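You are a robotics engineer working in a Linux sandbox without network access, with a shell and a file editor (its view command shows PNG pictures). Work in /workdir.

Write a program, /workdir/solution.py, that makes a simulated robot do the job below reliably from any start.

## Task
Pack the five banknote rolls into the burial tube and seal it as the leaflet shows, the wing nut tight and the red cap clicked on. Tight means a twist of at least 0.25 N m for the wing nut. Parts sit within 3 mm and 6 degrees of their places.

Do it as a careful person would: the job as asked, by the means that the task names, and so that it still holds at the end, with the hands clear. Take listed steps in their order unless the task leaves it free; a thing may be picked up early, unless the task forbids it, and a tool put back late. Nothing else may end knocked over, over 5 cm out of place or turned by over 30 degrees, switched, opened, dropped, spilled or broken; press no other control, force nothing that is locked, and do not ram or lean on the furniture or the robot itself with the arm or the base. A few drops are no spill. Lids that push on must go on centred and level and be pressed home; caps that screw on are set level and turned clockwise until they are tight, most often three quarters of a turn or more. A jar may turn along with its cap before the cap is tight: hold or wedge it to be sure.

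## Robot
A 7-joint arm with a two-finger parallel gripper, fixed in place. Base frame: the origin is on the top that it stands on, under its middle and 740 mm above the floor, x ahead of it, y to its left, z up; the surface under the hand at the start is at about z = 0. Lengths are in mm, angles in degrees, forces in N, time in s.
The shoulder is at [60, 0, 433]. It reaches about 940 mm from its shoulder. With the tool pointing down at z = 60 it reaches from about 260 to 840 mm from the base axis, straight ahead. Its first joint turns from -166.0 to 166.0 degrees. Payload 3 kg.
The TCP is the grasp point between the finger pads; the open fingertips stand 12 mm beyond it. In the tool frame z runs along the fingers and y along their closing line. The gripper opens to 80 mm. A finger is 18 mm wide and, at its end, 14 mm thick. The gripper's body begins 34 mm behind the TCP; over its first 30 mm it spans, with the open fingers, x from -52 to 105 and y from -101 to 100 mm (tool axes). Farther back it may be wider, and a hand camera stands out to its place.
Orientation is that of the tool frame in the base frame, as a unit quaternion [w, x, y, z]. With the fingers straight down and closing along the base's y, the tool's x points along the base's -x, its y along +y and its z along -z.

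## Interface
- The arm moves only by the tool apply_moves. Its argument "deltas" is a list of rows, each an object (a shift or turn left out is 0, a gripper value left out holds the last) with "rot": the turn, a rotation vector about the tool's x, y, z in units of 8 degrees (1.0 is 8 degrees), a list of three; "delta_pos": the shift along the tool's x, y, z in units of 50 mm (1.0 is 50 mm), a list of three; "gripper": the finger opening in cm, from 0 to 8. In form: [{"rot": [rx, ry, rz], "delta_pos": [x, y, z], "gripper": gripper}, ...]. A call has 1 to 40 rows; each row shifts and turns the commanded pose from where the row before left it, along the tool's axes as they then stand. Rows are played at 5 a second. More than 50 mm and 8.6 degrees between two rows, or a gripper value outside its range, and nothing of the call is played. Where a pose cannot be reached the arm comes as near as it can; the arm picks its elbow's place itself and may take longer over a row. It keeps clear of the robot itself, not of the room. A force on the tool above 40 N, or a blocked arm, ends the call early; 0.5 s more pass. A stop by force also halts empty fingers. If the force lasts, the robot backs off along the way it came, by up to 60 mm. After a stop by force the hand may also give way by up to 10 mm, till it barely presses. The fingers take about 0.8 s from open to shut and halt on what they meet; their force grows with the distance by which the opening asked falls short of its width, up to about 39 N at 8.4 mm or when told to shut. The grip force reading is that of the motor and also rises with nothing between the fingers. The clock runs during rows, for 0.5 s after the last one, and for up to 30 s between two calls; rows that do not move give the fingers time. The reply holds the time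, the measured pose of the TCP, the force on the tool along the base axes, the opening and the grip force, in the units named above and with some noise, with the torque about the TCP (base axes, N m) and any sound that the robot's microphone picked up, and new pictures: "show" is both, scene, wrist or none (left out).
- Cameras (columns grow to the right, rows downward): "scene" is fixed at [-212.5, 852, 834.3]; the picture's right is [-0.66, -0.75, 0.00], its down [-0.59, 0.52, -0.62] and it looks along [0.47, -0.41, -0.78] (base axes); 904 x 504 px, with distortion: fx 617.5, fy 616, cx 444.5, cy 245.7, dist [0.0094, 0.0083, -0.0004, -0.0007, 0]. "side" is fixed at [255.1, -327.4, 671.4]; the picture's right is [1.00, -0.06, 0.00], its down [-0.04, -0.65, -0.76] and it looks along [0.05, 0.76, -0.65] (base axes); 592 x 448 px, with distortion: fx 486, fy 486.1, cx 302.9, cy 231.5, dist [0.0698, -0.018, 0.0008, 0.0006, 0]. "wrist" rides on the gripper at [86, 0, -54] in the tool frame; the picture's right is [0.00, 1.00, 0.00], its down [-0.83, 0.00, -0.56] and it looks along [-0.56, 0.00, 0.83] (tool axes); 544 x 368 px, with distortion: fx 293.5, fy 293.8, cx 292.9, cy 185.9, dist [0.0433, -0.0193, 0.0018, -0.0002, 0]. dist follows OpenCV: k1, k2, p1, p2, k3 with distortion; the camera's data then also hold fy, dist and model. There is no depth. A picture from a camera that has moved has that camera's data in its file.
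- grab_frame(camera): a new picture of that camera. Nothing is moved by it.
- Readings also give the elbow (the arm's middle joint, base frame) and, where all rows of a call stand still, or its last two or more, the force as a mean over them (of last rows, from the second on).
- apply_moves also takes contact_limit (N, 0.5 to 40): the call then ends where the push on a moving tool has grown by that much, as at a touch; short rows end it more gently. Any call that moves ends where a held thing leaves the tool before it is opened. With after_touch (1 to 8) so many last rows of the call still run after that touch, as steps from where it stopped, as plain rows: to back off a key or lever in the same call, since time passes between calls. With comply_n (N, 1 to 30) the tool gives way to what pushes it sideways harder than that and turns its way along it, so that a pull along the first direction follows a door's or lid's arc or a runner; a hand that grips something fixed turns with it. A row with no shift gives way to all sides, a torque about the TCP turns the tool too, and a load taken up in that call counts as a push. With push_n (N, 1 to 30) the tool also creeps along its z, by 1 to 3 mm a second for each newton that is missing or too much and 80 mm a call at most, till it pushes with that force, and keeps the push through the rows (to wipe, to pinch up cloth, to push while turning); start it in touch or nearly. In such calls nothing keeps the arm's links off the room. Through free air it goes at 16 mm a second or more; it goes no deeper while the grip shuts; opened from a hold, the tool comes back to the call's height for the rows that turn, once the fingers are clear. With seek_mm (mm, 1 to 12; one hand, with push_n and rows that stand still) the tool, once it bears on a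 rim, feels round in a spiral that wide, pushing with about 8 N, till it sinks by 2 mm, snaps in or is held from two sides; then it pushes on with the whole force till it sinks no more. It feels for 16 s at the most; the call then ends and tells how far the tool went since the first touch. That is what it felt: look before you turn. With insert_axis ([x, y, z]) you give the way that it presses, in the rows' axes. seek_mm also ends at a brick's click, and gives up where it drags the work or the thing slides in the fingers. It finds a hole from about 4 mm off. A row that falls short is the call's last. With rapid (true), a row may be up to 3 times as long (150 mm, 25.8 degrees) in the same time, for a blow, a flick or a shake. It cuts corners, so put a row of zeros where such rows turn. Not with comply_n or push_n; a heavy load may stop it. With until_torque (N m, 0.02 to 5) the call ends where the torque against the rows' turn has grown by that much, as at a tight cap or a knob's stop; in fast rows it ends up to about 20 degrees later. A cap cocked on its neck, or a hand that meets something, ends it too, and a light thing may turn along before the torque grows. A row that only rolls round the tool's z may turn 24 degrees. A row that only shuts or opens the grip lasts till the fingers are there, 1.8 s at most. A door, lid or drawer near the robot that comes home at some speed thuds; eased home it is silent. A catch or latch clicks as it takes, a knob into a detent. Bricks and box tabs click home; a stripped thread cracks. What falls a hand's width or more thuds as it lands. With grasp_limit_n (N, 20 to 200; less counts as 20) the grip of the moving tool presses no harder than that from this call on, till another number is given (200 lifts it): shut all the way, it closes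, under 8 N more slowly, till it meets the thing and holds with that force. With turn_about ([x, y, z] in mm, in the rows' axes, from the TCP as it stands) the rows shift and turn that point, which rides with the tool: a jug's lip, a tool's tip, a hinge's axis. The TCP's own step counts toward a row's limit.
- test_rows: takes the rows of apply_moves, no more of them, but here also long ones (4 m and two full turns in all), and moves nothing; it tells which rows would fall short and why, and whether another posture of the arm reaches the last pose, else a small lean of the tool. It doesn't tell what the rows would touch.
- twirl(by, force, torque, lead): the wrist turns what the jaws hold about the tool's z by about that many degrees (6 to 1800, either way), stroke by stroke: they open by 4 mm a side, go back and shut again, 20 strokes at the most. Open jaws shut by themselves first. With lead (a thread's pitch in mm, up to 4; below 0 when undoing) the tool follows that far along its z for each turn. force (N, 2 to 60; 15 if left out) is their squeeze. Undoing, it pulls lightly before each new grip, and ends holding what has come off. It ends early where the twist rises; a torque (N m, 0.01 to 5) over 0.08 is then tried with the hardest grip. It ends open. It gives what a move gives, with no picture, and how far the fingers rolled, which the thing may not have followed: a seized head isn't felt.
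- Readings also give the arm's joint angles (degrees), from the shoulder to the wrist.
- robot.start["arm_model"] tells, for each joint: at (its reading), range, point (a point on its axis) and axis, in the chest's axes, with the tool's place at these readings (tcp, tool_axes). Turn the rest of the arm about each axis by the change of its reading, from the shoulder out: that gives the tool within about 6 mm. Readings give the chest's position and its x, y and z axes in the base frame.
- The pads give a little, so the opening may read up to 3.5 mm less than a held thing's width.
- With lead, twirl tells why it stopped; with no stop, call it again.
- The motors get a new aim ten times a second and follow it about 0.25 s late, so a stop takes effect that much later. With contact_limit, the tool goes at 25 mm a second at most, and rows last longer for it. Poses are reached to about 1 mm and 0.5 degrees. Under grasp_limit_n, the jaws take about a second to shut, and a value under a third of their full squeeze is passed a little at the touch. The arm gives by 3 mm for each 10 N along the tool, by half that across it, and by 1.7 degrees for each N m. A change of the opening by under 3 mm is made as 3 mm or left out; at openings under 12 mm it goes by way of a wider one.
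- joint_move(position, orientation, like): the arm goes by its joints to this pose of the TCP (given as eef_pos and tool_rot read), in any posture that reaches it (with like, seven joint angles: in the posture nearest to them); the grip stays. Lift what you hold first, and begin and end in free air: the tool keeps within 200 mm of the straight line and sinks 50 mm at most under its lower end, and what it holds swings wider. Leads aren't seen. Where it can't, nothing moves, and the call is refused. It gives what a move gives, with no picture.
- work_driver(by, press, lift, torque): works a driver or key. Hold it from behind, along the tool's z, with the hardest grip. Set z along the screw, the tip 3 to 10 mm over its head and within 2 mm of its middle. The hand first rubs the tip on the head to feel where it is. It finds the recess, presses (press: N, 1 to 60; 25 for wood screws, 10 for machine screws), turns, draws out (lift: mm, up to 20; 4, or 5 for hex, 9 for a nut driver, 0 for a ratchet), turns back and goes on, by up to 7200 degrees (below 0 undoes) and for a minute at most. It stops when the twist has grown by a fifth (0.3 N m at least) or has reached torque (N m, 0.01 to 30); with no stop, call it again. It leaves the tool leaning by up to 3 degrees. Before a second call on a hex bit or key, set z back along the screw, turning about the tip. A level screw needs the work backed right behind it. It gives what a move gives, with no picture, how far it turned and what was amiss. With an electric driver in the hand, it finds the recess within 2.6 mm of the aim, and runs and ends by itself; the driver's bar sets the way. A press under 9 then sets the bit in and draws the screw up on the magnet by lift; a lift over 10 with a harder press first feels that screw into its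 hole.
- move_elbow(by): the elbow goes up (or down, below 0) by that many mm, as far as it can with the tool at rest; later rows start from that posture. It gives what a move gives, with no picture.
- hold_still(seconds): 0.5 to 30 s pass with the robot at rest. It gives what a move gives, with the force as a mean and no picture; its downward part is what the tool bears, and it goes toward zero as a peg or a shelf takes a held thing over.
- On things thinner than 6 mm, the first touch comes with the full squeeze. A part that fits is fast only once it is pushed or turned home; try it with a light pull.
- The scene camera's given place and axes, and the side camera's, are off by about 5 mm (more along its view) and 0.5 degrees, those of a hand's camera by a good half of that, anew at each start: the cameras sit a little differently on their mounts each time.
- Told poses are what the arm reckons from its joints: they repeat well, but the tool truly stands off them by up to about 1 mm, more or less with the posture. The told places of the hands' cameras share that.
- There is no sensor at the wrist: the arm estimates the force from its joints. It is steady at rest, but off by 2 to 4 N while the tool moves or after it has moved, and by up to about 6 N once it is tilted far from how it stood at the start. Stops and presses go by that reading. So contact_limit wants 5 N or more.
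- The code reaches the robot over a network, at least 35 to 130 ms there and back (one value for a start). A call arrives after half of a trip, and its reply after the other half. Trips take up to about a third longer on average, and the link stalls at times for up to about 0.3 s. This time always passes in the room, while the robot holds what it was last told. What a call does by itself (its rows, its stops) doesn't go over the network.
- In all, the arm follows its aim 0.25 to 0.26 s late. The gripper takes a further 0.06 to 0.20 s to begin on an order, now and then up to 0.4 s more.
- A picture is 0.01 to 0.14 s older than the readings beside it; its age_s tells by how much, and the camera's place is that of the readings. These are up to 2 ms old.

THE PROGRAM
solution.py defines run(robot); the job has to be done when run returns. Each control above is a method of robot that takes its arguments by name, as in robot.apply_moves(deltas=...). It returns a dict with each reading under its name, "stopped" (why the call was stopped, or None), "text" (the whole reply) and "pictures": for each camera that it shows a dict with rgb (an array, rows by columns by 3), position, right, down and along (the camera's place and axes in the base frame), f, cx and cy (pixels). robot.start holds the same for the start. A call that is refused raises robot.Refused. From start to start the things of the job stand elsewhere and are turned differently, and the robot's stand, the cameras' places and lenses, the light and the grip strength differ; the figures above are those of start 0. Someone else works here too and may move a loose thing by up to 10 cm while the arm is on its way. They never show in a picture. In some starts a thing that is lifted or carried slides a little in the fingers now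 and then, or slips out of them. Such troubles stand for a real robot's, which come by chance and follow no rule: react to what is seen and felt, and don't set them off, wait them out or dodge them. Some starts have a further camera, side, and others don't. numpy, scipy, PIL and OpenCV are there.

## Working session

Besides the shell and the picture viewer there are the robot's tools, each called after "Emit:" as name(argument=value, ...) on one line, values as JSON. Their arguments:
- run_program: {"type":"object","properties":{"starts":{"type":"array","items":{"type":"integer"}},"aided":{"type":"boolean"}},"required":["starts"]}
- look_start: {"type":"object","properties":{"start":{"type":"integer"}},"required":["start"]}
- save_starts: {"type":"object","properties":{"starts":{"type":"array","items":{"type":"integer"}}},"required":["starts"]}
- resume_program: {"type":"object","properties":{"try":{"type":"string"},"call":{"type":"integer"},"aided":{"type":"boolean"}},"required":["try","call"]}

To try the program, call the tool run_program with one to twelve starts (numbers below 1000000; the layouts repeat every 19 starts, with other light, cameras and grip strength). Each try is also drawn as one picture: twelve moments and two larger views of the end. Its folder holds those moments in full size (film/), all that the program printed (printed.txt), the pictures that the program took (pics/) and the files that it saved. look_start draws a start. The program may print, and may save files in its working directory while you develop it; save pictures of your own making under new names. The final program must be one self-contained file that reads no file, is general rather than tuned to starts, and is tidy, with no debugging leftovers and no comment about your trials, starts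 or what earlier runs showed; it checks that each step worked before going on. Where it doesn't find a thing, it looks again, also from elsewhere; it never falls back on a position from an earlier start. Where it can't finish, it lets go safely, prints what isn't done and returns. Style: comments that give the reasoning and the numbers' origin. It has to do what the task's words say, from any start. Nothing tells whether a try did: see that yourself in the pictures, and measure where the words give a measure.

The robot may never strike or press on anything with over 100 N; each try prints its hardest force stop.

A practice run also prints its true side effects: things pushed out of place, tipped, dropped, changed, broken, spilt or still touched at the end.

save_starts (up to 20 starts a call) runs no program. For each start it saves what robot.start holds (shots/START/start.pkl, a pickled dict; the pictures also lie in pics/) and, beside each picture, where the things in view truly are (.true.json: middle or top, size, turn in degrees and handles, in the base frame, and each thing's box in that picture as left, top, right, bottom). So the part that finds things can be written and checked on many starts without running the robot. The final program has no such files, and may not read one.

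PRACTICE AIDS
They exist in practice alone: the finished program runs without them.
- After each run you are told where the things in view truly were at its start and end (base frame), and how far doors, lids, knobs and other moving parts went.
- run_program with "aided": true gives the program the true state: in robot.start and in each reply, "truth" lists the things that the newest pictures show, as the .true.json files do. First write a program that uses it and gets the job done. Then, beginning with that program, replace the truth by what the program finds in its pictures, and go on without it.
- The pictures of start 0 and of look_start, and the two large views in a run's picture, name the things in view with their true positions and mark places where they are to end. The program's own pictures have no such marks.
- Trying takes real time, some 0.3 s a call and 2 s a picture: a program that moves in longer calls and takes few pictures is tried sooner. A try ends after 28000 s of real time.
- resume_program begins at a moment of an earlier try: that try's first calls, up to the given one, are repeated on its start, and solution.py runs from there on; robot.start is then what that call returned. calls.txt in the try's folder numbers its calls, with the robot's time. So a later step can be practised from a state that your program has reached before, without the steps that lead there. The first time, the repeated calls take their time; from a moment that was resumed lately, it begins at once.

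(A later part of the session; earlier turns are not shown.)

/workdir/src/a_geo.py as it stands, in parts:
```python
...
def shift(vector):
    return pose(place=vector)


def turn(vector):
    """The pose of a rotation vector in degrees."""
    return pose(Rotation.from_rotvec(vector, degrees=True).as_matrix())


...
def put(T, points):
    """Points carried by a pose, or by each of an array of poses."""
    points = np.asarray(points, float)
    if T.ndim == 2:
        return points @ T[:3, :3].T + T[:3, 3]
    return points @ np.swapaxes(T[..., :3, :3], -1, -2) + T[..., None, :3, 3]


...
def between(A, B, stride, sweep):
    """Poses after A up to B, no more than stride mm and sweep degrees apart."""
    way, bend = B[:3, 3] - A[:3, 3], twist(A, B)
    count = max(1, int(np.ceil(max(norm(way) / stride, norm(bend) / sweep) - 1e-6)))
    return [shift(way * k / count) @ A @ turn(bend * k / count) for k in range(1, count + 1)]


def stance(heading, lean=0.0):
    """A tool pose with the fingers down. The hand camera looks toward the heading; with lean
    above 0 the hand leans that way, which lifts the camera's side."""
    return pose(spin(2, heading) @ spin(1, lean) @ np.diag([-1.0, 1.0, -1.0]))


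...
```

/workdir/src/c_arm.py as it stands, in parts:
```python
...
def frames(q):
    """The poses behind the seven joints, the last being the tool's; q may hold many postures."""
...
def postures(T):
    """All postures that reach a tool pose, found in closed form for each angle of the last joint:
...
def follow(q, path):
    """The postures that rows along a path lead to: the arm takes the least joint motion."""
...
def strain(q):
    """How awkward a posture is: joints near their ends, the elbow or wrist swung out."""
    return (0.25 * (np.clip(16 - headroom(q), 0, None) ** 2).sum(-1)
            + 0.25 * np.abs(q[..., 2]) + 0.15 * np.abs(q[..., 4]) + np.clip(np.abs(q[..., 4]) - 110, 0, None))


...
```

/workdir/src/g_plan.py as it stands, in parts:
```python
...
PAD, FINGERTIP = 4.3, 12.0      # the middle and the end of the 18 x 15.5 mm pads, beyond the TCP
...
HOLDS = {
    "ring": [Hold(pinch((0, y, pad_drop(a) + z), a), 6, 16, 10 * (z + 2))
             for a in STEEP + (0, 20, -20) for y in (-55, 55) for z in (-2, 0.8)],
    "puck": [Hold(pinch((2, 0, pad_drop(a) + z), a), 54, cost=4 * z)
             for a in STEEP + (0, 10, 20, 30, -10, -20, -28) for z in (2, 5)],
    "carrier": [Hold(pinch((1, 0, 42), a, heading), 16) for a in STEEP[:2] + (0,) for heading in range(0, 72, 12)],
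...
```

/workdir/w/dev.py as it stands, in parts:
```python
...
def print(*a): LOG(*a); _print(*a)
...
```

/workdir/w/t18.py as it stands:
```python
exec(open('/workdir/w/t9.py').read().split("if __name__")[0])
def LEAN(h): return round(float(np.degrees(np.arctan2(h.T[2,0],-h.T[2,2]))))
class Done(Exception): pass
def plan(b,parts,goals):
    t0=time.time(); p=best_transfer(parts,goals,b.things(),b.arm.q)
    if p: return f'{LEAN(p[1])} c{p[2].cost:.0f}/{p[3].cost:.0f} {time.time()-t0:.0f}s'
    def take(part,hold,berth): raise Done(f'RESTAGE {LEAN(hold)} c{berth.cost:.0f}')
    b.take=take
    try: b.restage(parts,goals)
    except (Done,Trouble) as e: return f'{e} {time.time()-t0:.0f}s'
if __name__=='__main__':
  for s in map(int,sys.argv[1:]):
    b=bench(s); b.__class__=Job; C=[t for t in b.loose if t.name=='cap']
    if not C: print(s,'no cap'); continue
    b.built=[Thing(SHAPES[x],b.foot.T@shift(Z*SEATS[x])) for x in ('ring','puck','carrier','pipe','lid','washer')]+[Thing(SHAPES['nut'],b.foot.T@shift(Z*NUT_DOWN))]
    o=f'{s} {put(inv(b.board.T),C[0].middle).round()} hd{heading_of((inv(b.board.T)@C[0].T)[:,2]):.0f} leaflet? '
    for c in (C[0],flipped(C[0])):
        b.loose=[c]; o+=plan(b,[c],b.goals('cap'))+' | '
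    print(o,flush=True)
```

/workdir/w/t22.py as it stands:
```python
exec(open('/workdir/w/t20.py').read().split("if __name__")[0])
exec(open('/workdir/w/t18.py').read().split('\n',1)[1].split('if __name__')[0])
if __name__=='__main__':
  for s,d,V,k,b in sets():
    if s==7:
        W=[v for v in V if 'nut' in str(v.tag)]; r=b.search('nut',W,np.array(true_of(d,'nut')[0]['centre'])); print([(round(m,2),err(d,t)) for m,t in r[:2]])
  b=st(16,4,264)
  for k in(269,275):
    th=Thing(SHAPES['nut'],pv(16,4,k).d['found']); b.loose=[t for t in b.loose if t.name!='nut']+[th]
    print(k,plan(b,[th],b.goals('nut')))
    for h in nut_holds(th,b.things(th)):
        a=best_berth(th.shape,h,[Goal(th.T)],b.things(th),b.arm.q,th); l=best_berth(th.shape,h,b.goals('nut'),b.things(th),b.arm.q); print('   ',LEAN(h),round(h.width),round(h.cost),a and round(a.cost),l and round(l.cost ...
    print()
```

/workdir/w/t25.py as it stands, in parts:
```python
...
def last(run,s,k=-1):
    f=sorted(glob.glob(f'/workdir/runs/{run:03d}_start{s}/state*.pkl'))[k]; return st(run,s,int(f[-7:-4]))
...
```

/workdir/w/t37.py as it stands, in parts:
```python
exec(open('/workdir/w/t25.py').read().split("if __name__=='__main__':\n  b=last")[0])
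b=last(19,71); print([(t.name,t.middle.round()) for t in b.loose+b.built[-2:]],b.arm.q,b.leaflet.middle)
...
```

```bash
cd /workdir && cat src/d_eye.py src/f_bench.py
```

```text
# ---------------------------------------------------------------------------------------------
# Pictures

def sample(image, uv, method=cv2.INTER_LINEAR):
    """An image's values at any array of pixel places."""
    flat = uv.reshape(-1, 2).astype(np.float32)
    rows = np.resize(flat, (len(flat) // 1024 + 1, 1024, 2))       # remap wants a 2-D map
    out = cv2.remap(image, rows, None, method, borderMode=cv2.BORDER_REPLICATE)
    return out.reshape((-1,) + image.shape[2:])[:len(flat)].reshape(uv.shape[:-1] + image.shape[2:])


def blur(image, sigma):
    return cv2.GaussianBlur(image, (0, 0), sigma)


class View:
    """A picture with its camera. T is the camera's pose: the told one, corrected by mount."""

    def __init__(self, picture, mount=np.eye(4)):
        u, _, v = np.linalg.svd(np.array([picture[k] for k in ("right", "down", "along")], float).T)
        self.told = pose(u @ v, picture["position"])
        self.T = self.told @ mount
        self.focal = np.array([picture["f"], picture.get("fy", picture["f"])])
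        self.centre = np.array([picture["cx"], picture["cy"]])
        self.dist = np.array(picture.get("dist", np.zeros(5)), float)
        self.rgb = np.asarray(picture["rgb"], np.float32)
        self.size = np.array(self.rgb.shape[1::-1])
        self.clear = np.pad(np.ones(self.size[::-1] - 6, np.uint8), 3)

    @property
    def eye(self):
        return self.T[:3, 3]

    def pixels(self, P):
        """Pixel places of points; those behind the camera land outside the picture."""
        C = (P - self.eye) @ self.T[:3, :3]
        depth = np.maximum(C[..., 2], 1e-3)
        x, y = C[..., 0] / depth, C[..., 1] / depth
        k1, k2, p1, p2, k3 = self.dist
        r = np.minimum(x * x + y * y, 1.6)      # beyond the corners the lens formula folds back
        g = 1 + r * (k1 + r * (k2 + r * k3)) + 2 * np.clip(p1 * y + p2 * x, -0.1, 0.1)
        return np.stack([x * g + p2 * r, y * g + p1 * r], -1) * self.focal + self.centre

    def sees(self, uv, mask=None):
        u, v = np.moveaxis(np.clip(uv + 0.5, 0, self.size - 1).astype(int), -1, 0)
        return (self.clear if mask is None else mask)[v, u] > 0

    def ground(self, uv, z):
        """Where the rays of pixels meet the level z; far away if they don't."""
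        if not len(uv):
            return np.zeros((0, 3))
        flat = cv2.undistortPoints(((uv - self.centre) / self.focal).reshape(-1, 1, 2), np.eye(3), self.dist)[:, 0]
        rays = np.c_[flat, np.ones(len(flat))] @ self.T[:3, :3].T
        return self.eye + rays * ((z - self.eye[2]) / np.minimum(rays[:, 2:], -1e-3))

    def without(self, bodies, margin):
        """The mask of clear pixels, less the outlines of these sets of points and a margin."""
        mask = self.clear.copy()
        for points in bodies:
            points = points[(points - self.eye) @ self.T[:3, 2] > 5]
            if len(points):
                hull = cv2.convexHull(self.pixels(points).clip(-3000, 3000).round().astype(np.int32))
                cv2.fillConvexPoly(mask, hull, 0)
                cv2.polylines(mask, [hull], True, 0, 2 * margin)
        return mask

    @cached_property
    def smooth(self):
        """The picture with its grain eased, scaled so that steps count alike in light and shade."""
        return blur(self.rgb, 0.7) / np.sqrt(blur(self.rgb.mean(2), 12) + 10)[..., None]

    @cached_property
    def slopes(self):
        """Each pixel's edge as a complex number: its strength, in units of the grain, and twice the
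        angle of its normal, so that light-on-dark and dark-on-light are the same."""
        g = cv2.Sobel(self.smooth, -1, 1, 0) + 1j * cv2.Sobel(self.smooth, -1, 0, 1)
        doubled = (g * g).sum(2)
        strength = np.sqrt(np.abs(doubled)) + 1e-6
        return doubled / strength / max(np.median(strength), 0.5)

    @cached_property
    def grain(self):
        return max(np.median(norm(self.smooth[:, 1:] - self.smooth[:, :-1], axis=2)), 0.1)

    def field(self, sigma):
        """The edges levelled to 0..1 against their neighbourhood and spread by sigma pixels."""
        strength = np.abs(self.slopes).astype(np.float32)
        level = self.slopes / (np.maximum(cv2.dilate(strength, np.ones((3, 3))), strength) + 3)
        return blur(np.dstack([level.real, level.imag]).astype(np.float32), sigma) * max(1, 0.9 * sigma)

    @cached_property
    def fields(self):
        return {"fine": self.field(0.4), "coarse": self.field(1.6)}

    @cached_property
    def edgels(self):
        """The pixels on the crests of edges, and the edges' directions there."""
        strength = np.abs(self.slopes).astype(np.float32)
        v, u = np.nonzero((strength > 4) & (self.clear > 0))
        uv, half = np.c_[u, v].astype(float), np.angle(self.slopes[v, u]) / 2
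        normal = np.c_[np.cos(half), np.sin(half)]
        crest = strength[v, u] >= np.maximum(sample(strength, uv + normal), sample(strength, uv - normal))
        return uv[crest], normal[crest] @ [[0, 1], [-1, 0]]

    @cached_property
    def tints(self):
        """Masks of the kit's colours, from log(red / green) and log(blue / green) after the
        picture's own greys are set to 0. The bounds lie halfway from grey to each colour."""
        log = np.log(blur(self.rgb, 0.9) + 4)
        a, b = log[..., 0] - log[..., 1], log[..., 2] - log[..., 1]
        grey = np.hypot(a + 0.05, b + 0.15) < 0.17      # the room's light is a little yellow
        if grey.mean() > 0.03:
            a, b = a - np.median(a[grey]), b - np.median(b[grey])
        lit = self.rgb.max(2) > 25
        red = (a > 0.5) & (b > -0.35 * a)
        masks = {"green": (blur(a, 1.2) < -0.13) & (b < 0), "blue": (a < -0.1) & (b > 0.18),
                 "orange": (a > 0.16) & (b < 0.03) & ~red, "red": red}
        return {name: (mask & lit).astype(np.float32) for name, mask in masks.items()}

    def likeness(self, P, T, grade):
        """How well the picture's edges run along a model's (about 0 by chance, up to 1): as a plain
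        mean, and as the geometric mean of the best and the worst direction, in which one straight
        line alone counts for nothing. P and T may hold many poses of the model."""
        uv = self.pixels(P)
        dx, dy = np.moveaxis(unit(self.pixels(P + T * 0.2) - uv), -1, 0)
        edge = sample(self.fields[grade], uv)
        agreement = self.sees(uv) * (edge[..., 0] * (dy * dy - dx * dx) - 2 * edge[..., 1] * dx * dy)

        def determinant(w, floor):
            return ((w * dx * dx).sum(-1) + floor) * ((w * dy * dy).sum(-1) + floor) - (w * dx * dy).sum(-1) ** 2

        mean = agreement.mean(-1)
        return mean, (mean > 0) * np.sqrt(np.maximum(determinant(agreement, 0), 0) / determinant(1, 0.5))

    def outline(self, thing, others):
        """The thing's edge points and tangents that this picture can show, and their share of all."""
        P, T = thing.shape.outline(put(inv(thing.T), self.eye))
        P, T = put(thing.T, P), T @ thing.T[:3, :3].T
        keep = self.sees(self.pixels(P))
        keep[keep] = ~hidden(P[keep], self.eye, others)
        return P[keep], T[keep], keep.mean()

    def sightings(self, thing, others, reach):
        """For the thing's edge points: the point, how many pixels its image moves across the edge
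        for each mm along the base axes, and how far off (up to reach) the picture's edge is."""
        P, T, _ = self.outline(thing, others)
        uv, side = self.pixels(P), unit(np.cross(P - self.eye, T))
        along = unit(self.pixels(P + T * 0.1) - uv)
        across = along @ [[0, 1], [-1, 0]]
        gain = side * ((self.pixels(P + side * 0.1) - uv) * across).sum(1, keepdims=True) / 0.1
        s = np.arange(-reach - 1, reach + 1.01, 0.5)
        line = uv[:, None] + across[:, None] * s[:, None]
        profile = sum(sample(self.smooth, line + k * along[:, None], cv2.INTER_CUBIC) for k in (-1.3, 0, 1.3)) / 3
        step = norm(profile[:, 2:] - profile[:, :-2], axis=2)
        before, here, after, s = step[:, :-2], step[:, 1:-1], step[:, 2:], s[2:-2]
        merit = here * (here >= before) * (here >= after) * np.exp(-0.85 * (s / reach) ** 2)
        best = np.arange(len(P)), merit.argmax(1)
        before, here, after = before[best], here[best], after[best]
        offset = s[best[1]] + 0.25 * (before - after) / np.minimum(before - 2 * here + after, -1e-6)
        found = (merit[best] > 0) & (here > 1.6 * self.grain)
        return P[found], gain[found], offset[found]


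def motion(x, centre):
    """A small shift and turn (six numbers) about a centre."""
    return shift(x[:3]) @ about(centre, turn(x[3:]))


def levers(P, gain, centre):
    """Pixels of offset for each of the six numbers of a motion about the centre."""
    return np.c_[gain, np.radians(np.cross(P - centre, gain))]


def robust_step(J, offsets, reach, so_far):
    """The step that best explains the offsets, in units of each unknown's expected size. Stray
    edges are weighted down; errors of neighbouring points are alike, so each counts as 0.7 px."""
    step = np.zeros(J.shape[1])
    for _ in range(4):
        weights = 2 / (1 + ((offsets - J @ step) / (reach / 4)) ** 2)
        step = np.linalg.solve(J.T @ (J * weights[:, None]) + np.eye(len(step)), J.T @ (weights * offsets) - so_far)
    return step


def correction(things, views, others, slack, reaches=(5, 3.5, 2.5, 2, 1.5), axes=np.eye(3)):
    """The motion that brings things, moved as one, onto their edges in the views. slack is how
    far the first of them may be off: three shifts and three turns, along the given axes."""
    basis, total, moved = np.kron(np.eye(2), axes) * slack, np.zeros(6), np.eye(4)
    for reach in reaches:
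        now = [thing.moved(moved) for thing in things]
        P, gain, offsets = joined(view.sightings(thing, others + [t for t in now if t is not thing], reach)
                                  for view in views for thing in now)
        step = robust_step(levers(P, gain, now[0].middle) @ basis, offsets, reach, total)
        total += step
        moved = motion(basis @ step, now[0].middle) @ moved
    return moved


def fit(thing, *arguments, **options):
    return thing.moved(correction([thing], *arguments, **options))


def evidence(thing, views, others):
    """The likeness of the thing's visible edges, and how many whole sights that rests on."""
    total = sights = 0.0
    for view in views:
        P, T, share = view.outline(thing, others)
        if len(P):
            total, sights = total + share * view.likeness(P, T, "fine")[1], sights + share
    return total / (sights + 0.1), sights

# ---------------------------------------------------------------------------------------------
# The bench: what is where, and the looks that keep this up to date

# Joint moves keep above this layer, so they clear even things that were moved unseen: with the
# route's margin it is as high as the pipe, the tallest loose thing.
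LOW_LAYER = Thing(Shape([box((-1500, 1500), (-1500, 1500), (-300, 102))], 500), np.eye(4))
TRAVEL_HEIGHT = 135.0

# The parts, easiest to find first, so that each masks its edges for the harder ones.
KIT = ["pipe", "lid", "carrier", "ring", "puck"] + ["roll"] * 5 + ["cap", "washer", "nut"]

# The least merit of a find: between that of true finds (0.4 to 0.7, less for the nut and the thin
# ring) and that of the best chance match.
SURE = {"lid": 0.36, "washer": 0.32, "pipe": 0.33, "carrier": 0.3, "ring": 0.27, "nut": 0.27}


def sure(name):
    return SURE.get(name, 0.2)


class Bench:
    def __init__(self, robot):
        self.robot, self.arm = robot, Arm(robot)
        self.mount = np.eye(4)
        self.camera = inv(self.arm.tool) @ View(robot.start["pictures"]["wrist"]).told
        self.loose, self.built = [], []
        self.held = self.hold = None        # the thing in the hand, posed in the tool frame, and how

    def lay_out(self, board):
        self.board, self.table = Thing(BOARD, board), Thing(TABLE, np.eye(4))
        self.frame, self.fittings, self.walls = (Thing(s, board) for s in (FRAME, FITTINGS, WALLS))
        self.foot = Thing(FOOT, board @ shift(FOOT_PLACE))
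        self.leaflet = Thing(LEAFLET, board @ shift(LEAFLET_PLACE))
        self.heading = heading_of(board[:, 0])

    def things(self, *but):
        every = [self.table, self.board, self.frame, self.fittings, self.walls, self.foot, self.leaflet, STAND]
        return [t for t in every + self.built + self.loose if not any(t is b for b in but)]

    def screens(self, *but):
        """What may hide a part from the camera."""
        load = [self.held.moved(self.arm.tool)] if self.held else []
        return self.things(self.table, self.board, self.frame, self.walls, *but) + load

    def level(self, place):
        return BOARD_TOP if (np.abs(put(inv(self.board.T), place)[:2]) < BOARD_HALF).all() else 0.0

    def body(self):
        """Points all over the hand and its load, in the tool frame."""
        return np.concatenate([hand_points(self.arm.width)[::3]] + ([self.held.skin] if self.held else []))

    def replace(self, old, new):
        self.loose = [t for t in self.loose if t is not old] + [new]
        return new

    # -- Looking

    def travel(self, q):
        self.arm.travel(q, self.things() + [LOW_LAYER], self.body())

    def look(self, **options):
        """A picture from the hand at rest, without the fingers."""
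        self.arm.move(rest=1, loaded=True, show="wrist", **options)
        view = View(self.arm.reply["pictures"]["wrist"], self.mount)
        view.clear = view.without([put(self.arm.tool, block.corners) for block in fingers(self.arm.width)], 2)
        return view

    def look_at(self, target, distance, facing=None, period=360, lean=34, care=0.8):
        """A picture from that far off a point, heading near facing and leaning near lean (34 looks
        straight down) as far as the arm can. care is the cost of a degree of heading."""
        things, points, options = self.things() + [LOW_LAYER], self.body(), []
        for heading, slant in itertools.product(range(0, 360, 15), (0, 12, 24, 40)):
            T = stance(heading, lean - slant)
            eye = T @ self.camera
            T = shift(target - eye[:3, 2] * distance - eye[:3, 3]) @ T
            T = raised(T, max(0, TRAVEL_HEIGHT - put(T, points)[:, 2].min()))
            cost = slant + (0 if facing is None else care * abs(wrap(heading - facing, period)))
            cost += 60 * hidden(target[None] + 10 * Z, put(T, self.camera[:3, 3]), [STAND, TRUNK, self.leaflet])[0]
            options.append((cost + 0.05 * norm(twist(self.arm.tool, T)), T))
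        best = (np.inf, None)
        for cost, T in sorted(options, key=lambda o: o[0]):
            if cost < best[0] and gap(put(T, points), things + [TRUNK]) > 25:
                found = best_posture([T], things, self.arm.q)
                if found and cost + found[0] < best[0]:
                    best = cost + found[0], found[1][-1]
        if best[1] is None:
            raise Trouble("no place to look from")
        self.travel(best[1])
        return self.look()

    def sweep(self, x=0.0, facing=0.0):
        """Pictures from above all along the board, each overlapping half of the last."""
        ys = np.linspace(-380, 380, 5) * (-1 if put(inv(self.board.T), self.arm.tool[:3, 3])[1] > 0 else 1)
        views = []
        for y in ys:
            try:
                views.append(self.look_at(put(self.board.T, [x, y, 0]), 420, self.heading + facing, 180))
            except Trouble as trouble:
                print(f"One place was not looked at: {trouble}.")
        return views

    def survey(self):
        """Find the board, calibrate the hand camera on it, and find the leaflet and the parts."""
        views = [View(picture) for picture in self.robot.start["pictures"].values()]
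        for bearing in (0, -50, 50, -100, 100, None):
            board = rough_board(views)
            if board is not None:
                break
            if bearing is None:
                raise Trouble("the green board is nowhere to be seen")
            self.lay_out(shift([5000, 0, 0]))       # nothing is known: only the stand is in the way
            views.append(self.look_at(SHOULDER * [1, 1, 0] + spin(2, bearing) @ X * 380, 520))
        for least in (0.33, 0.3, 0.25):     # the foot's likeness is 0.4 to 0.6 when all is right
            self.lay_out(board)
            views = self.sweep()
            board = rough_board(views)
            if board is None:
                break
            steps = np.arange(-21, 22, 3)
            board = best_motion(Thing(BOARD, board), slides(board, steps, steps, np.arange(-3, 3.1, 0.75)), views, [])[1].T
            self.lay_out(board)
            self.find_leaflet(views)
            # Views from three sides tell the camera's own offset from the board's.
            views += [self.look_at(self.foot.middle - 40 * Z, 290, self.heading + side, lean=22) for side in (-90, 0, 90)]
            self.mount, board, miss = calibrate(views, board, [STAND])
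            self.lay_out(board)
            self.trace("calibrated", miss=miss, foot=str([round(evidence(self.foot, [view], [STAND])[0], 2) for view in views[-3:]]))
            if miss < 0.5 and all(evidence(self.foot, [view], [STAND])[0] > least for view in views[-3:]):
                self.find_leaflet(views)
                self.foot = fit(self.foot, views[-3:], [], [0.6, 0.6, 0, 0, 0, 0], (2, 1.5))
                self.stock(views)
                return
        raise Trouble("the board and the foot could not be made out")

    def find_leaflet(self, views):
        motions = slides(self.leaflet.T, range(-12, 40, 4), range(-110, 111, 4), range(-8, 9, 2))
        self.leaflet = fit(best_motion(self.leaflet, motions, views, [])[1], views, [], [5, 5, 0, 0, 0, 2])

    # -- Finding

    def search(self, name, views, near=None, but=()):
        """Candidates (merit, thing) for a part that is not among the known ones, best first."""
        shape, others = SHAPES[name], self.screens(*but)
        region = Region(self.board.T, 340, 560) if near is None else Region(shift(near * [1, 1, 0]), 150, 150)
        bodies = [t.skin for t in others if t is not self.fittings and t is not STAND]
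        if name in ("nut", "washer"):
            bodies += [put(self.board.T, joined(s.creases(20))[0]) for s in FITTINGS.solids + FRAME.solids]
        masks, found = [view.without(bodies, 3) for view in views], []
        solid = [t for t in others if t is not self.fittings or name in ("nut", "washer")]
        for place in clues(shape, views, masks, region, (14, 6) if name == "ring" else (8, 0)):
            if np.abs(put(inv(self.board.T), place)[1]) < 570 and gap(place[None] + 20 * Z, [self.walls]) > 0:
                fits = [self.settled(merit, thing, views, others)
                        for merit, thing in poses_near(shape, place, self.restings(name, place), views, others)
                        if gap(thing.middle[None], solid) > 5 and gap(thing.skin, solid) > -4]
                found += sorted(fits, key=lambda f: -f[0])[:1]
        return sorted(found, key=lambda f: -f[0])

    def restings(self, name, place):
        """The ways (attitude, level) in which a part can rest about here. At the board's edge it
        may be on either side, and washer and nut may be propped on it by 15 to 35 degrees."""
        local = put(inv(self.board.T), place)[:2]
        beyond, flat = np.abs(local) - BOARD_HALF, ATTITUDES.get(name, UPRIGHT)
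        levels = [BOARD_TOP] * bool(beyond.max() < 14) + [0.0] * bool(beyond.max() > -14)
        ways = [(R, level + 3 * (name == "ring")) for level in levels for R in flat]
        if name in ("washer", "nut") and -14 < beyond.max() < 25:
            for outward in self.heading + np.array([90 - 90 * np.sign(local[0]), 90 * np.sign(local[1])])[beyond > -14]:
                ways += [(tipped(tilt, outward) @ R, 0.0) for tilt in (18, 30) for R in flat if R[2, 2] > 0.99]
            if name == "nut":       # on the rim of its hub and the corner of one wing
                ways += [(R, 0.0) for R in turned([tipped(32, 0)], 12)]
        return ways

    def settled(self, merit, thing, views, others):
        """A find that is nearly flat, made to rest on the table, the board or the rails if it fits
        about as well there: that is surer than the pictures' idea of its height and tilt. One that
        is tilted counts for less unless it touches what would hold it so."""
        tilt, up = tilt_of(thing.T), thing.T[:3, 2]
        rest = min((0, 90, 180, LYING.get(thing.name, 0)), key=lambda angle: abs(angle - tilt))
        if abs(tilt - rest) > (22 if thing.name in ("cap", "roll") else 9):
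            props = [[self.table, self.board]] if tilt > 100 else [[self.table], [self.board]]
            afloat = max(abs(gap(thing.skin, prop)) for prop in props)
            return merit * np.clip(1.15 - 0.1 * afloat, 0.7, 1), thing
        flat = thing.moved(about(thing.middle, swing(up, tipped(rest, heading_of(up)) @ Z)))
        if rest == LYING["nut"]:        # on both wing tips
            wings, level = flat.T[:3, 0], unit(np.cross(Z, up))
            flat = flat.moved(about(thing.middle, swing(wings, level * np.sign(wings @ level))))
        ray = thing.middle - min((view.eye for view in views), key=lambda eye: norm(eye - thing.middle))
        rests = []
        for level in (0, BOARD_TOP) + (RAIL_TOP,) * (thing.name == "ring"):
            rested = flat.moved(shift(ray / ray[2] * (level - flat.skin[:, 2].min())))
            rested = fit(rested, views, others, [2, 2, 0, 0, 0, 4], (3, 2, 1.5))
            off_board = (np.abs(put(inv(self.board.T), rested.middle)[:2]) - BOARD_HALF).max()
            borne = {0: True, BOARD_TOP: off_board < 3, RAIL_TOP: gap(rested.skin, [self.fittings]) < 1}[level]
            if borne and gap(rested.skin, [self.board, self.fittings]) > -2:
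                rests.append((merit_of(rested, views, others), rested))
        return max([(0.75 * merit, thing)] + rests, key=lambda r: r[0])

    def stock(self, views):
        """Take stock of all loose parts anew."""
        self.loose, wanted = [], list(KIT)
        for thing in self.built:
            wanted.remove(thing.name)
        for name in dict.fromkeys(wanted):
            count = wanted.count(name)
            for _ in range(min(count, 3)):
                for merit, thing in self.search(name, views) if count else ():
                    # The small parts are only guesses for now; they get a close look in their turn.
                    least = sure(name) * (0.5 if name in SMALL else 1)
                    if count and merit > least and gap(thing.skin, self.loose) > -4 and gap(thing.middle[None], self.loose) > 5:
                        self.loose.append(Thing(thing.shape, thing.T, name in SMALL or tilt_of(thing.T) > 5))
                        count -= 1

    def review(self, view, *but):
        """Someone may have moved a thing: look nearby for those that this picture should show
        and does not."""
        for thing in [t for t in self.loose if t not in but]:
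            others = self.screens(thing)
            if evidence(thing, [view], others)[1] > 0.75 and merit_of(thing, [view], others) < 0.5 * sure(thing.name):
                merit, found = (self.search(thing.name, [view], thing.middle, [thing]) or [(0, None)])[0]
                if merit > sure(thing.name):
                    self.replace(thing, Thing(found.shape, found.T, doubt=True))
```

```bash
cd /workdir && cat src/e_find.py; cat w/t25.py | head -30
```

```text
# ---------------------------------------------------------------------------------------------
# Finding things in pictures

def level_grid(xs, ys, z=0.0):
    return np.stack(np.broadcast_arrays(xs[None], ys[:, None], z), -1).astype(float)


def rough_board(views):
    """The board's pose to about a centimetre: the rectangle of its size that holds most of the
    green seen on the table, and has least green round it."""
    steps = np.arange(-1100, 1101, 8.0)
    grid = level_grid(steps, steps, BOARD_TOP)
    green = np.max([sample(v.tints["green"], uv) * v.sees(uv) for v in views for uv in [v.pixels(grid)]], axis=0)
    green[norm(grid, axis=2) > 1050] = 0
    window, found = level_grid(*[np.arange(-400, 401, 8.0)] * 2), []
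    for yaw in range(-90, 90, 3):
        outside = (np.abs((window @ spin(2, yaw))[..., :2]) - BOARD_HALF + 6).max(2)
        kernel = np.clip(-outside / 8, -1, 1) * (outside < 40)
        kernel += 0.3 * np.clip(-outside / 150, 0, 1)       # of equals, take the centred one
        fitness = cv2.filter2D(green, -1, kernel, borderType=cv2.BORDER_CONSTANT)
        found.append((fitness.max(), yaw, grid.reshape(-1, 3)[fitness.argmax()] * [1, 1, 0]))
    fitness, yaw, place = max(found, key=lambda f: f[0])
    if fitness < 250:       # under a tenth of the board
        return None
    outward = spin(2, yaw)[:, 0] @ (place - SHOULDER) > 0
    return pose(spin(2, yaw if outward else yaw + 180), place)


def matches(thing, motions, views, others, grade="coarse"):
    """For each of many small motions, how well it lays the thing's outline on the views' edges (and
    its body on its colour)."""
    merit = np.zeros(len(motions))
    for view in views:
        P, T, share = view.outline(thing, others)
        if len(P):
            every = max(1, len(P) // 70)
            P, T = put(motions, P[::every]), T[::every] @ np.swapaxes(motions[:, :3, :3], 1, 2)
            merit += share * np.average(view.likeness(P, T, grade), 0, (1, 2))
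            if thing.shape.tint:
                uv = view.pixels(0.8 * P + 0.2 * put(motions, thing.middle[None]))
                merit += share * sample(view.tints[thing.shape.tint], uv).mean(1)
    return merit


def best_motion(thing, motions, views, others, grade="coarse"):
    """The merit of the motion that matches best, and the thing so moved."""
    merit = matches(thing, motions, views, others, grade)
    return merit.max(), thing.moved(motions[merit.argmax()])


def slides(T, xs, ys, yaws=(0,)):
    """Motions in the plane of pose T."""
    return T @ np.array([pose(spin(2, a), (x, y, 0)) for a in yaws for x in xs for y in ys]) @ inv(T)


def shakes(centre, slack, axes=np.eye(3)):
    """Motions about a centre that fill a cloud of the given size; the first is none at all."""
    x = np.random.default_rng(1).normal(size=(400, 6)) * slack * np.linspace(0, 1, 400)[:, None] ** 0.3
    x, motions = x @ np.kron(np.eye(2), axes).T, np.tile(np.eye(4), (len(x), 1, 1))
    motions[:, :3, :3], motions[:, :3, 3] = Rotation.from_rotvec(x[:, 3:], degrees=True).as_matrix(), x[:, :3]
    return about(centre, motions)


def landmarks(board):
    return [Thing(BOARD, board), Thing(FITTINGS, board), Thing(FOOT, board @ shift(FOOT_PLACE))]


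def camera_shift(view, board, others):
    """The shift, in its own axes, that brings one view's camera onto the landmarks. The two edges
    of the foot's frame lie only 8 mm apart, so a fit from afar could take one for the other."""
    steps = np.array(list(itertools.product(range(-18, 19, 2), range(-18, 19, 2), (-8, 0, 8))))
    motions = np.array([shift(-view.T[:3, :3] @ step) for step in steps])
    merit = sum(matches(mark, motions, [view], others) for mark in landmarks(board) + [Thing(FRAME, board)])
    return steps[merit.argmax()]


def calibrate(views, board, others):
    """The true mount of the hand camera and the pose of the board, fitted together to the board's
    fixed edges in views from different sides. Returns both and the edges' median miss in pixels."""
    # Expected errors: the camera's mount is off by about 3 mm and 0.3 degrees, the board lies flat
    # on the table, and the arm adds under a millimetre to each view.
    slack = np.array([[3, 3, 4, 0.4, 0.4, 0.4], [20, 20, 0.5, 0.05, 0.05, 3]]
                     + [[0.3, 0.3, 0.3, 0.03, 0.03, 0.03]] * len(views))
    x = np.zeros(slack.shape)
    for k, view in enumerate(views):
        view.T = view.told
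        x[2 + k, :3] = camera_shift(view, board, others)
    for reach in (5, 5, 4, 3, 2.5, 2, 1.5, 1.5):
        mount, place = motion(x[0], 0 * Z), motion(x[1], board[:3, 3]) @ board
        marks, rows = landmarks(place), []
        for k, view in enumerate(views):
            view.T = view.told @ mount @ motion(x[2 + k], 0 * Z)
            P, gain, offsets = joined(view.sightings(mark, others + [m for m in marks if m is not mark], reach)
                                      for mark in marks)
            J = np.zeros((len(P),) + slack.shape)
            J[:, 0] = J[:, 2 + k] = -levers(P, gain, view.eye) @ np.kron(np.eye(2), view.T[:3, :3])
            J[:, 1] = levers(P, gain, place[:3, 3])
            rows.append(((J * slack).reshape(len(P), -1), offsets))
        J, offsets = joined(rows)
        x += slack * robust_step(J, offsets, reach, (x / slack).ravel()).reshape(slack.shape)
        x[2:] = x[2:].clip(-4 * slack[2:], 4 * slack[2:])       # more than that is a wrong edge
    for view in views:
        view.T = view.told @ mount
    return mount, place, np.median(np.abs(offsets))


def tipped(tilt, toward=90):
    """The turn that tips z by so many degrees toward a heading."""
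    return spin(2, toward) @ spin(1, tilt) @ spin(2, -toward)


def turned(attitudes, step, period=360):
    return [spin(2, yaw) @ R for R in attitudes for yaw in range(0, period, step)]


# The ways each part can rest on a flat top: standing or on its side, and the nut also on its wing
# tips and the rim of its hub.
UPRIGHT, LYING = [np.eye(3)], {"roll": 90, "cap": 90, "nut": 126}
ATTITUDES = {"carrier": turned(UPRIGHT, 8, 72), "roll": UPRIGHT + turned([tipped(90)], 10, 180),
             "cap": UPRIGHT + turned([tipped(90)], 15),
             "nut": turned(UPRIGHT, 10, 180) + turned([tipped(LYING["nut"])], 10)
             + turned([tipped(90) @ spin(2, roll) for roll in (-14, 0, 14)], 10)}

# Circles (height, radius) on the tops of the grey parts.
CIRCLES = {"ring": [(6, 58), (6, 52)], "pipe": [(110, 55), (110, 52)], "lid": [(16, 58), (31.5, 20.5)],
           "carrier": [(4, 50.5), (48, 8)], "washer": [(9, 15), (9, 4.4)]}


class Region:
    """The part of the table that a search covers, in cells of 2 mm: a rectangle round pose T."""
    CELL = 2.0

    def __init__(self, T, half_x, half_y):
        self.T, self.half = T, np.array([half_x, half_y])
        self.grid = put(T, level_grid(*(np.arange(-h, h, self.CELL) for h in self.half)))

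    def count(self, P, weights, spread):
        """The weights summed near each cell."""
        cells = ((put(inv(self.T), P)[:, :2] + self.half) / self.CELL).round().astype(int)
        inside = ((cells >= 0) & (cells < self.grid.shape[1::-1])).all(1)
        sums = np.zeros(self.grid.shape[:2])
        np.add.at(sums, (cells[inside, 1], cells[inside, 0]), weights[inside])
        return blur(sums, spread / self.CELL)

    def peaks(self, merit, count):
        top = (merit == cv2.dilate(merit, np.ones((9, 9)))) & (merit > max(0.15 * merit.max(), 1e-6))
        return self.grid[top][np.argsort(-merit[top])[:count]]


def clues(shape, views, masks, region, levels):
    """Places worth a closer search: patches of the part's colour, middles of its circles, or for
    the nut, spots where edges of many directions meet. masks leave out what is known already."""
    if shape.tint:
        places = []
        for height, spread in ((12, 14), (55, 8)) if shape.name == "roll" else ((8, shape.radius / 2),):
            colour = sights = 0.5
            for view, mask in zip(views, masks):
                uv = view.pixels(region.grid + Z * (height + np.mean(levels)))
                seen = view.sees(uv, mask)
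                colour, sights = colour + seen * sample(view.tints[shape.tint], uv), sights + seen
            merit = blur((colour - 0.5) / sights, spread / region.CELL)
            places += list(region.peaks(merit * (merit > 0.1), 5))
        return places
    merits = []
    for level in levels:
        merit = 0
        for (view, mask), (height, radius) in itertools.product(zip(views, masks), CIRCLES.get(shape.name, [(10, 0)])):
            uv, along = (a[view.sees(view.edgels[0], mask)] for a in view.edgels)
            P = view.ground(uv, level + height)
            step = view.ground(uv + along, level + height) - P
            length, out = np.minimum(norm(step, axis=1), 3), np.cross(Z, unit(step))
            if radius:
                merit += sum(region.count(P + side * radius * out, length / radius ** 0.5, 2.5) for side in (1, -1))
            else:
                doubled = (out[:, 0] + 1j * out[:, 1]) ** 2
                merit += region.count(P, length, 7) - np.hypot(*(region.count(P, length * part, 7)
                                                                 for part in (doubled.real, doubled.imag)))
        merits.append(merit)
    return list(region.peaks(np.max(merits, axis=0), 6))


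def colouring(thing, views, others):
    """The share of the thing's body that shows its colour."""
    inside = thing.middle + 0.7 * (thing.skin - thing.middle)
    shown = [sample(view.tints[thing.shape.tint], uv)[view.sees(uv) & ~hidden(inside, view.eye, others, 1.5)]
             for view in views for uv in [view.pixels(inside)]]
    return sum(s.sum() for s in shown) / (sum(len(s) for s in shown) + 1)


def merit_of(thing, views, others):
    """How surely the views show the thing there: its edges, and its colour if it has one."""
    return evidence(thing, views, others)[0] * (colouring(thing, views, others) ** 2 if thing.shape.tint else 1)


def poses_near(shape, place, restings, views, others):
    """The best fits, with their merits, of a shape that rests at about this place in one of the
    given ways (attitude, level)."""
    steps = {"roll": np.arange(-12, 13, 3), "nut": np.arange(-15, 16, 2.5)}.get(shape.name, np.arange(-6, 7, 2))
    motions, starts, fits = slides(np.eye(4), steps, steps), {}, []
    views = [view for view in views if view.sees(view.pixels(place + Z * restings[0][1]))] or views
    for R, level in restings:
        T = pose(R, (place - R @ shape.middle) * [1, 1, 0] + Z * (level - (shape.skin @ R[2]).min()))
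        starts.setdefault(round(tilt_of(T) / 45), []).append(best_motion(Thing(shape, T), motions, views, others))
    for _, thing in (start for alike in starts.values() for start in sorted(alike, key=lambda s: -s[0])[:3]):
        if shape.name in SMALL:     # edges of small parts lie close together and would mislead the fit
            for size in (1.5, 1, 0.5):
                thing = best_motion(thing, shakes(thing.middle, size * np.array([1, 1, 1, 4, 4, 4])), views, others, "fine")[1]
            fits.append(fit(thing, views, others, [3, 3, 3, 8, 8, 8], (1.5, 1.5)))
        else:
            fits.append(fit(thing, views, others, [6, 6, 3, 4, 4, 15], (5, 3.5, 2.5, 1.5)))
    return [(merit_of(thing, views, others), thing) for thing in fits]


def flipped(thing):
    return Thing(thing.shape, thing.T @ about(thing.shape.middle, turn(X * 180)))


def cap_mouth(cap, view, others):
    """How much the end that the cap's pose puts below looks like its open end; 1 is a clear sign."""
    eye = put(inv(cap.T), view.eye)
    facing, toward = -unit(eye - cap.shape.middle)[2], unit(eye * [1, 1, 0])
    if not view.sees(view.pixels(cap.skin)).all() or hidden(cap.middle[None], view.eye, others)[0] or facing < -0.25:
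        return 0.0
    if facing < 0.25:
        # From the side, the red outline narrows within 1 mm at the open end, within 2 at the dome.
        zs = np.arange(-6, 12, 0.1)
        P = np.outer(np.arange(-10, 10.1, 0.25), np.cross(Z, toward)) + zs[:, None, None] * Z
        shade = np.log(sample(view.rgb, view.pixels(put(cap.T, P))) + 4)
        width = np.clip(shade[..., 0] - shade[..., 1] - 0.2, 0, 0.6).sum(1)
        width /= np.median(width[zs > 5]) + 1e-6
        return -0.1 * ((width > 0.4) & (width < 0.85) & (zs < 5)).sum()
    # From the end, the hole is a dark spot with brighter red all round it: 3 times as bright in
    # shade, 1.25 times where light falls in. On the dome there is no such spot.
    spots = np.array([toward * r + Z * z for r in (-1.5, 0, 1.5) for z in np.arange(-2.5, 2.6, 0.5)])
    P = spots[:, None, None] + (spin(2, np.arange(0, 360, 30)) @ X)[:, None] * np.arange(0, 6.6, 0.5)[:, None]
    red, green, _ = np.moveaxis(sample(blur(view.rgb, 0.5), view.pixels(put(cap.T, P))) + 4, -1, 0)
    rim = (red * (red > 1.4 * green) * (norm(P[..., :2], axis=-1) < 7)).max(2).min(1)
    return np.clip(8 * np.log((rim / red[:, 0, 0]).max() / 1.1 + 1e-3), -0.5, 1.5)


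def roll_figure(roll, view, others):
    """How clearly the big dark figure shows where standing rolls have it, 11 to 21 mm above their
    foot; 1 is a clear sign."""
    toward = unit(put(inv(roll.T), view.eye) * [1, 1, 0])
    P = put(roll.T, (spin(2, np.arange(-66, 67, 4)) @ toward * 12)[:, None] + np.outer(np.arange(5, 61), Z))
    uv = view.pixels(P)
    seen = (view.sees(uv) & ~hidden(P.reshape(-1, 3), view.eye, others).reshape(P.shape[:2])).all(1)
    shade = np.log(sample(view.rgb[..., 1], uv) + 4)[seen]
    return np.clip(np.median(shade, axis=1, keepdims=True) - shade[:, 7:16] - 0.1, 0, 0.3).sum() / 5


def right_way_up(thing, views, others):
    """A cap or lying roll with its underside where the pictures show it, and how clear that is."""
    sign = cap_mouth if thing.name == "cap" else roll_figure
    lead = sum(sign(thing, view, others) - sign(flipped(thing), view, others) for view in views)
    return thing if lead >= 0 else flipped(thing), abs(lead)


def pose_in_hand(thing, view, tool, pad):
    """How a held thing sits in the fingers, and the merit of that. It mostly sits as it was taken,
    but it can sink between the pads and swivel about them: that has to fit clearly better."""
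    axes, slack = tool[:3, :3], np.array([1.5, 0.5, 1.5, 0.7, 1.5, 0.7])
    sunk = np.array([shift(-Z * depth) @ about(pad, turn(axes[:, 1] * angle))
                     for depth in range(-2, 16) for angle in range(-15, 16, 3)])
    starts = [thing] + [best_motion(thing, motions, [view], [], grade)[1] for motions, grade in (
        (sunk, "coarse"), (sunk, "fine"), (shakes(pad, 3 * slack, axes), "coarse"))]
    if thing.name in SMALL:
        slid = np.array([shift(axes @ [x, 0, z]) for x in range(-7, 8) for z in range(-7, 8)])
        swivelled = [best_motion(thing.moved(about(pad, turn(axes[:, 1] * angle))), slid, [view], [])
                     for angle in range(-45, 46, 5)]
        starts += [start for _, start in sorted(swivelled, key=lambda s: -s[0])[:4]]
    fits = [fit(thing, [view], [], slack / 2, (3, 2, 1.5), axes)]
    for start in starts:
        fits.append(fit(start, [view], [], 2 * slack, (5, 3, 2, 1.5), axes))
        for size in (1, 0.4):
            start = best_motion(start, shakes(pad, size * slack, axes), [view], [], "fine")[1]
        fits.append(fit(start, [view], [], slack, (2, 1.5), axes))
    merits = [evidence(t, [view], [])[0] * max(0.8, 1 - 0.03 * norm(t.skin - thing.skin, axis=1).mean()) for t in fits]
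    return fits[np.argmax(merits)], max(merits)
exec(open('/workdir/w/t22.py').read().split("\nif __name__")[0])
def last(run,s,k=-1):
    f=sorted(glob.glob(f'/workdir/runs/{run:03d}_start{s}/state*.pkl'))[k]; return st(run,s,int(f[-7:-4]))
def blame(tool,op,things):
    return [(t.name or [k for k,v in globals().items() if v is t.shape][:1],round(float(gap(put(tool,HAND_BODY),[t])),1),round(float(gap(put(tool,finger_points(op)),[t])),1)) for t in things if room(tool[None],op,[t])[0]<5]
if __name__=='__main__':
  b=last(17,25); print([(t.name,t.middle.round()) for t in b.loose+b.built[-2:]])
  home=Thing(SHAPES["cap"], b.goals("cap")[0].T); tool=shift(put(home.T, Z * (home.shape.high[2] + FINGERTIP))) @ stance(0)
  print(tool[:3,3],[len(postures(tool@turn(Z*a))) for a in range(0,360,40)], [best_posture([tool@turn(Z*a),raised(tool@turn(Z*a),50)],b.things(),b.arm.q) is not None for a in range(0,360,40)])
  q=postures(tool); print(arm_gap(q,b.things()).max(), [(t.name,arm_gap(q,[t]).max().round()) for t in b.things()])
```

```bash
cd /workdir && export OMP_NUM_THREADS=1 OPENBLAS_NUM_THREADS=1 && cat w/t22.py | head -20 && cat > w/t38.py <<'E'
exec(open('/workdir/w/t25.py').read().split("if __name__=='__main__':\n  b=last")[0])
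b=last(19,71)
hold=HOLDS['nut'][0]; tip=put(b.built[-1].T @ hold.T, Z * FINGERTIP); print(tip, b.arm.q)
for heading in (0,100,200):
    start = shift(tip) @ stance(heading, 0) @ shift(-Z * FINGERTIP)
    T=start@turn(Z*240)
    q=postures(T); print(heading,len(q)); print(q[np.argsort(strain(q))[:3]].round(1))
    q0=np.array([26,2,0,135,0,43,27.]); 
    tr=follow(q0[None],between(frames(q0)[6],start,20,10)+between(start,start@turn(Z*120),20,10)+between(start@turn(Z*120),T,20,10)); print('follow',tr[0,-1].round(2))
E
python3 w/t38.py
```

```text
exec(open('/workdir/w/t20.py').read().split("if __name__")[0])
exec(open('/workdir/w/t18.py').read().split('\n',1)[1].split('if __name__')[0])
if __name__=='__main__':
  for s,d,V,k,b in sets():
    if s==7:
        W=[v for v in V if 'nut' in str(v.tag)]; r=b.search('nut',W,np.array(true_of(d,'nut')[0]['centre'])); print([(round(m,2),err(d,t)) for m,t in r[:2]])
  b=st(16,4,264)
  for k in(269,275):
    th=Thing(SHAPES['nut'],pv(16,4,k).d['found']); b.loose=[t for t in b.loose if t.name!='nut']+[th]
    print(k,plan(b,[th],b.goals('nut')))
    for h in nut_holds(th,b.things(th)):
        a=best_berth(th.shape,h,[Goal(th.T)],b.things(th),b.arm.q,th); l=best_berth(th.shape,h,b.goals('nut'),b.things(th),b.arm.q); print('   ',LEAN(h),round(h.width),round(h.cost),a and round(a.cost),l and round(l.cost),round(room((th.T@h.T)[None],h.width+14,b.things(th))[0],1),end=';')
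    print()
[346.75  49.95 174.5 ] [ 26.3   2.2   0.3 134.6   0.   43.2  26.6]
0 130
[[-101.2   51.1   85.8  167.3  -83.9   51.3  -57.5]
 [ 120.8   49.1  -86.   167.3   83.    49.4 -162.5]
 [-104.7   82.3   82.   167.3  -96.1   80.7  -57.5]]
follow [-16.37  -6.26  31.9  174.57  17.2   11.25 238.49]
100 149
[[ 121.2   53.9  -85.5  167.2   85.2   54.    97. ]
 [-100.8   47.1   86.3  167.4  -82.1   47.6 -158. ]
 [ 124.    78.9  -82.5  167.2   94.8   77.5   97. ]]
follow [-10.61  -6.01  24.89 174.74  13.35  11.01 141.05]
200 148
[[-101.7   57.4   85.1  167.1  -86.6   57.2  103. ]
 [-103.7   75.    83.   167.1  -93.4   73.8  103. ]
 [ 120.5   45.6  -86.5  167.5   81.3   46.1   -2. ]]
follow [-25.85  -6.9   43.47 174.18  23.8   11.82 394.06]
```

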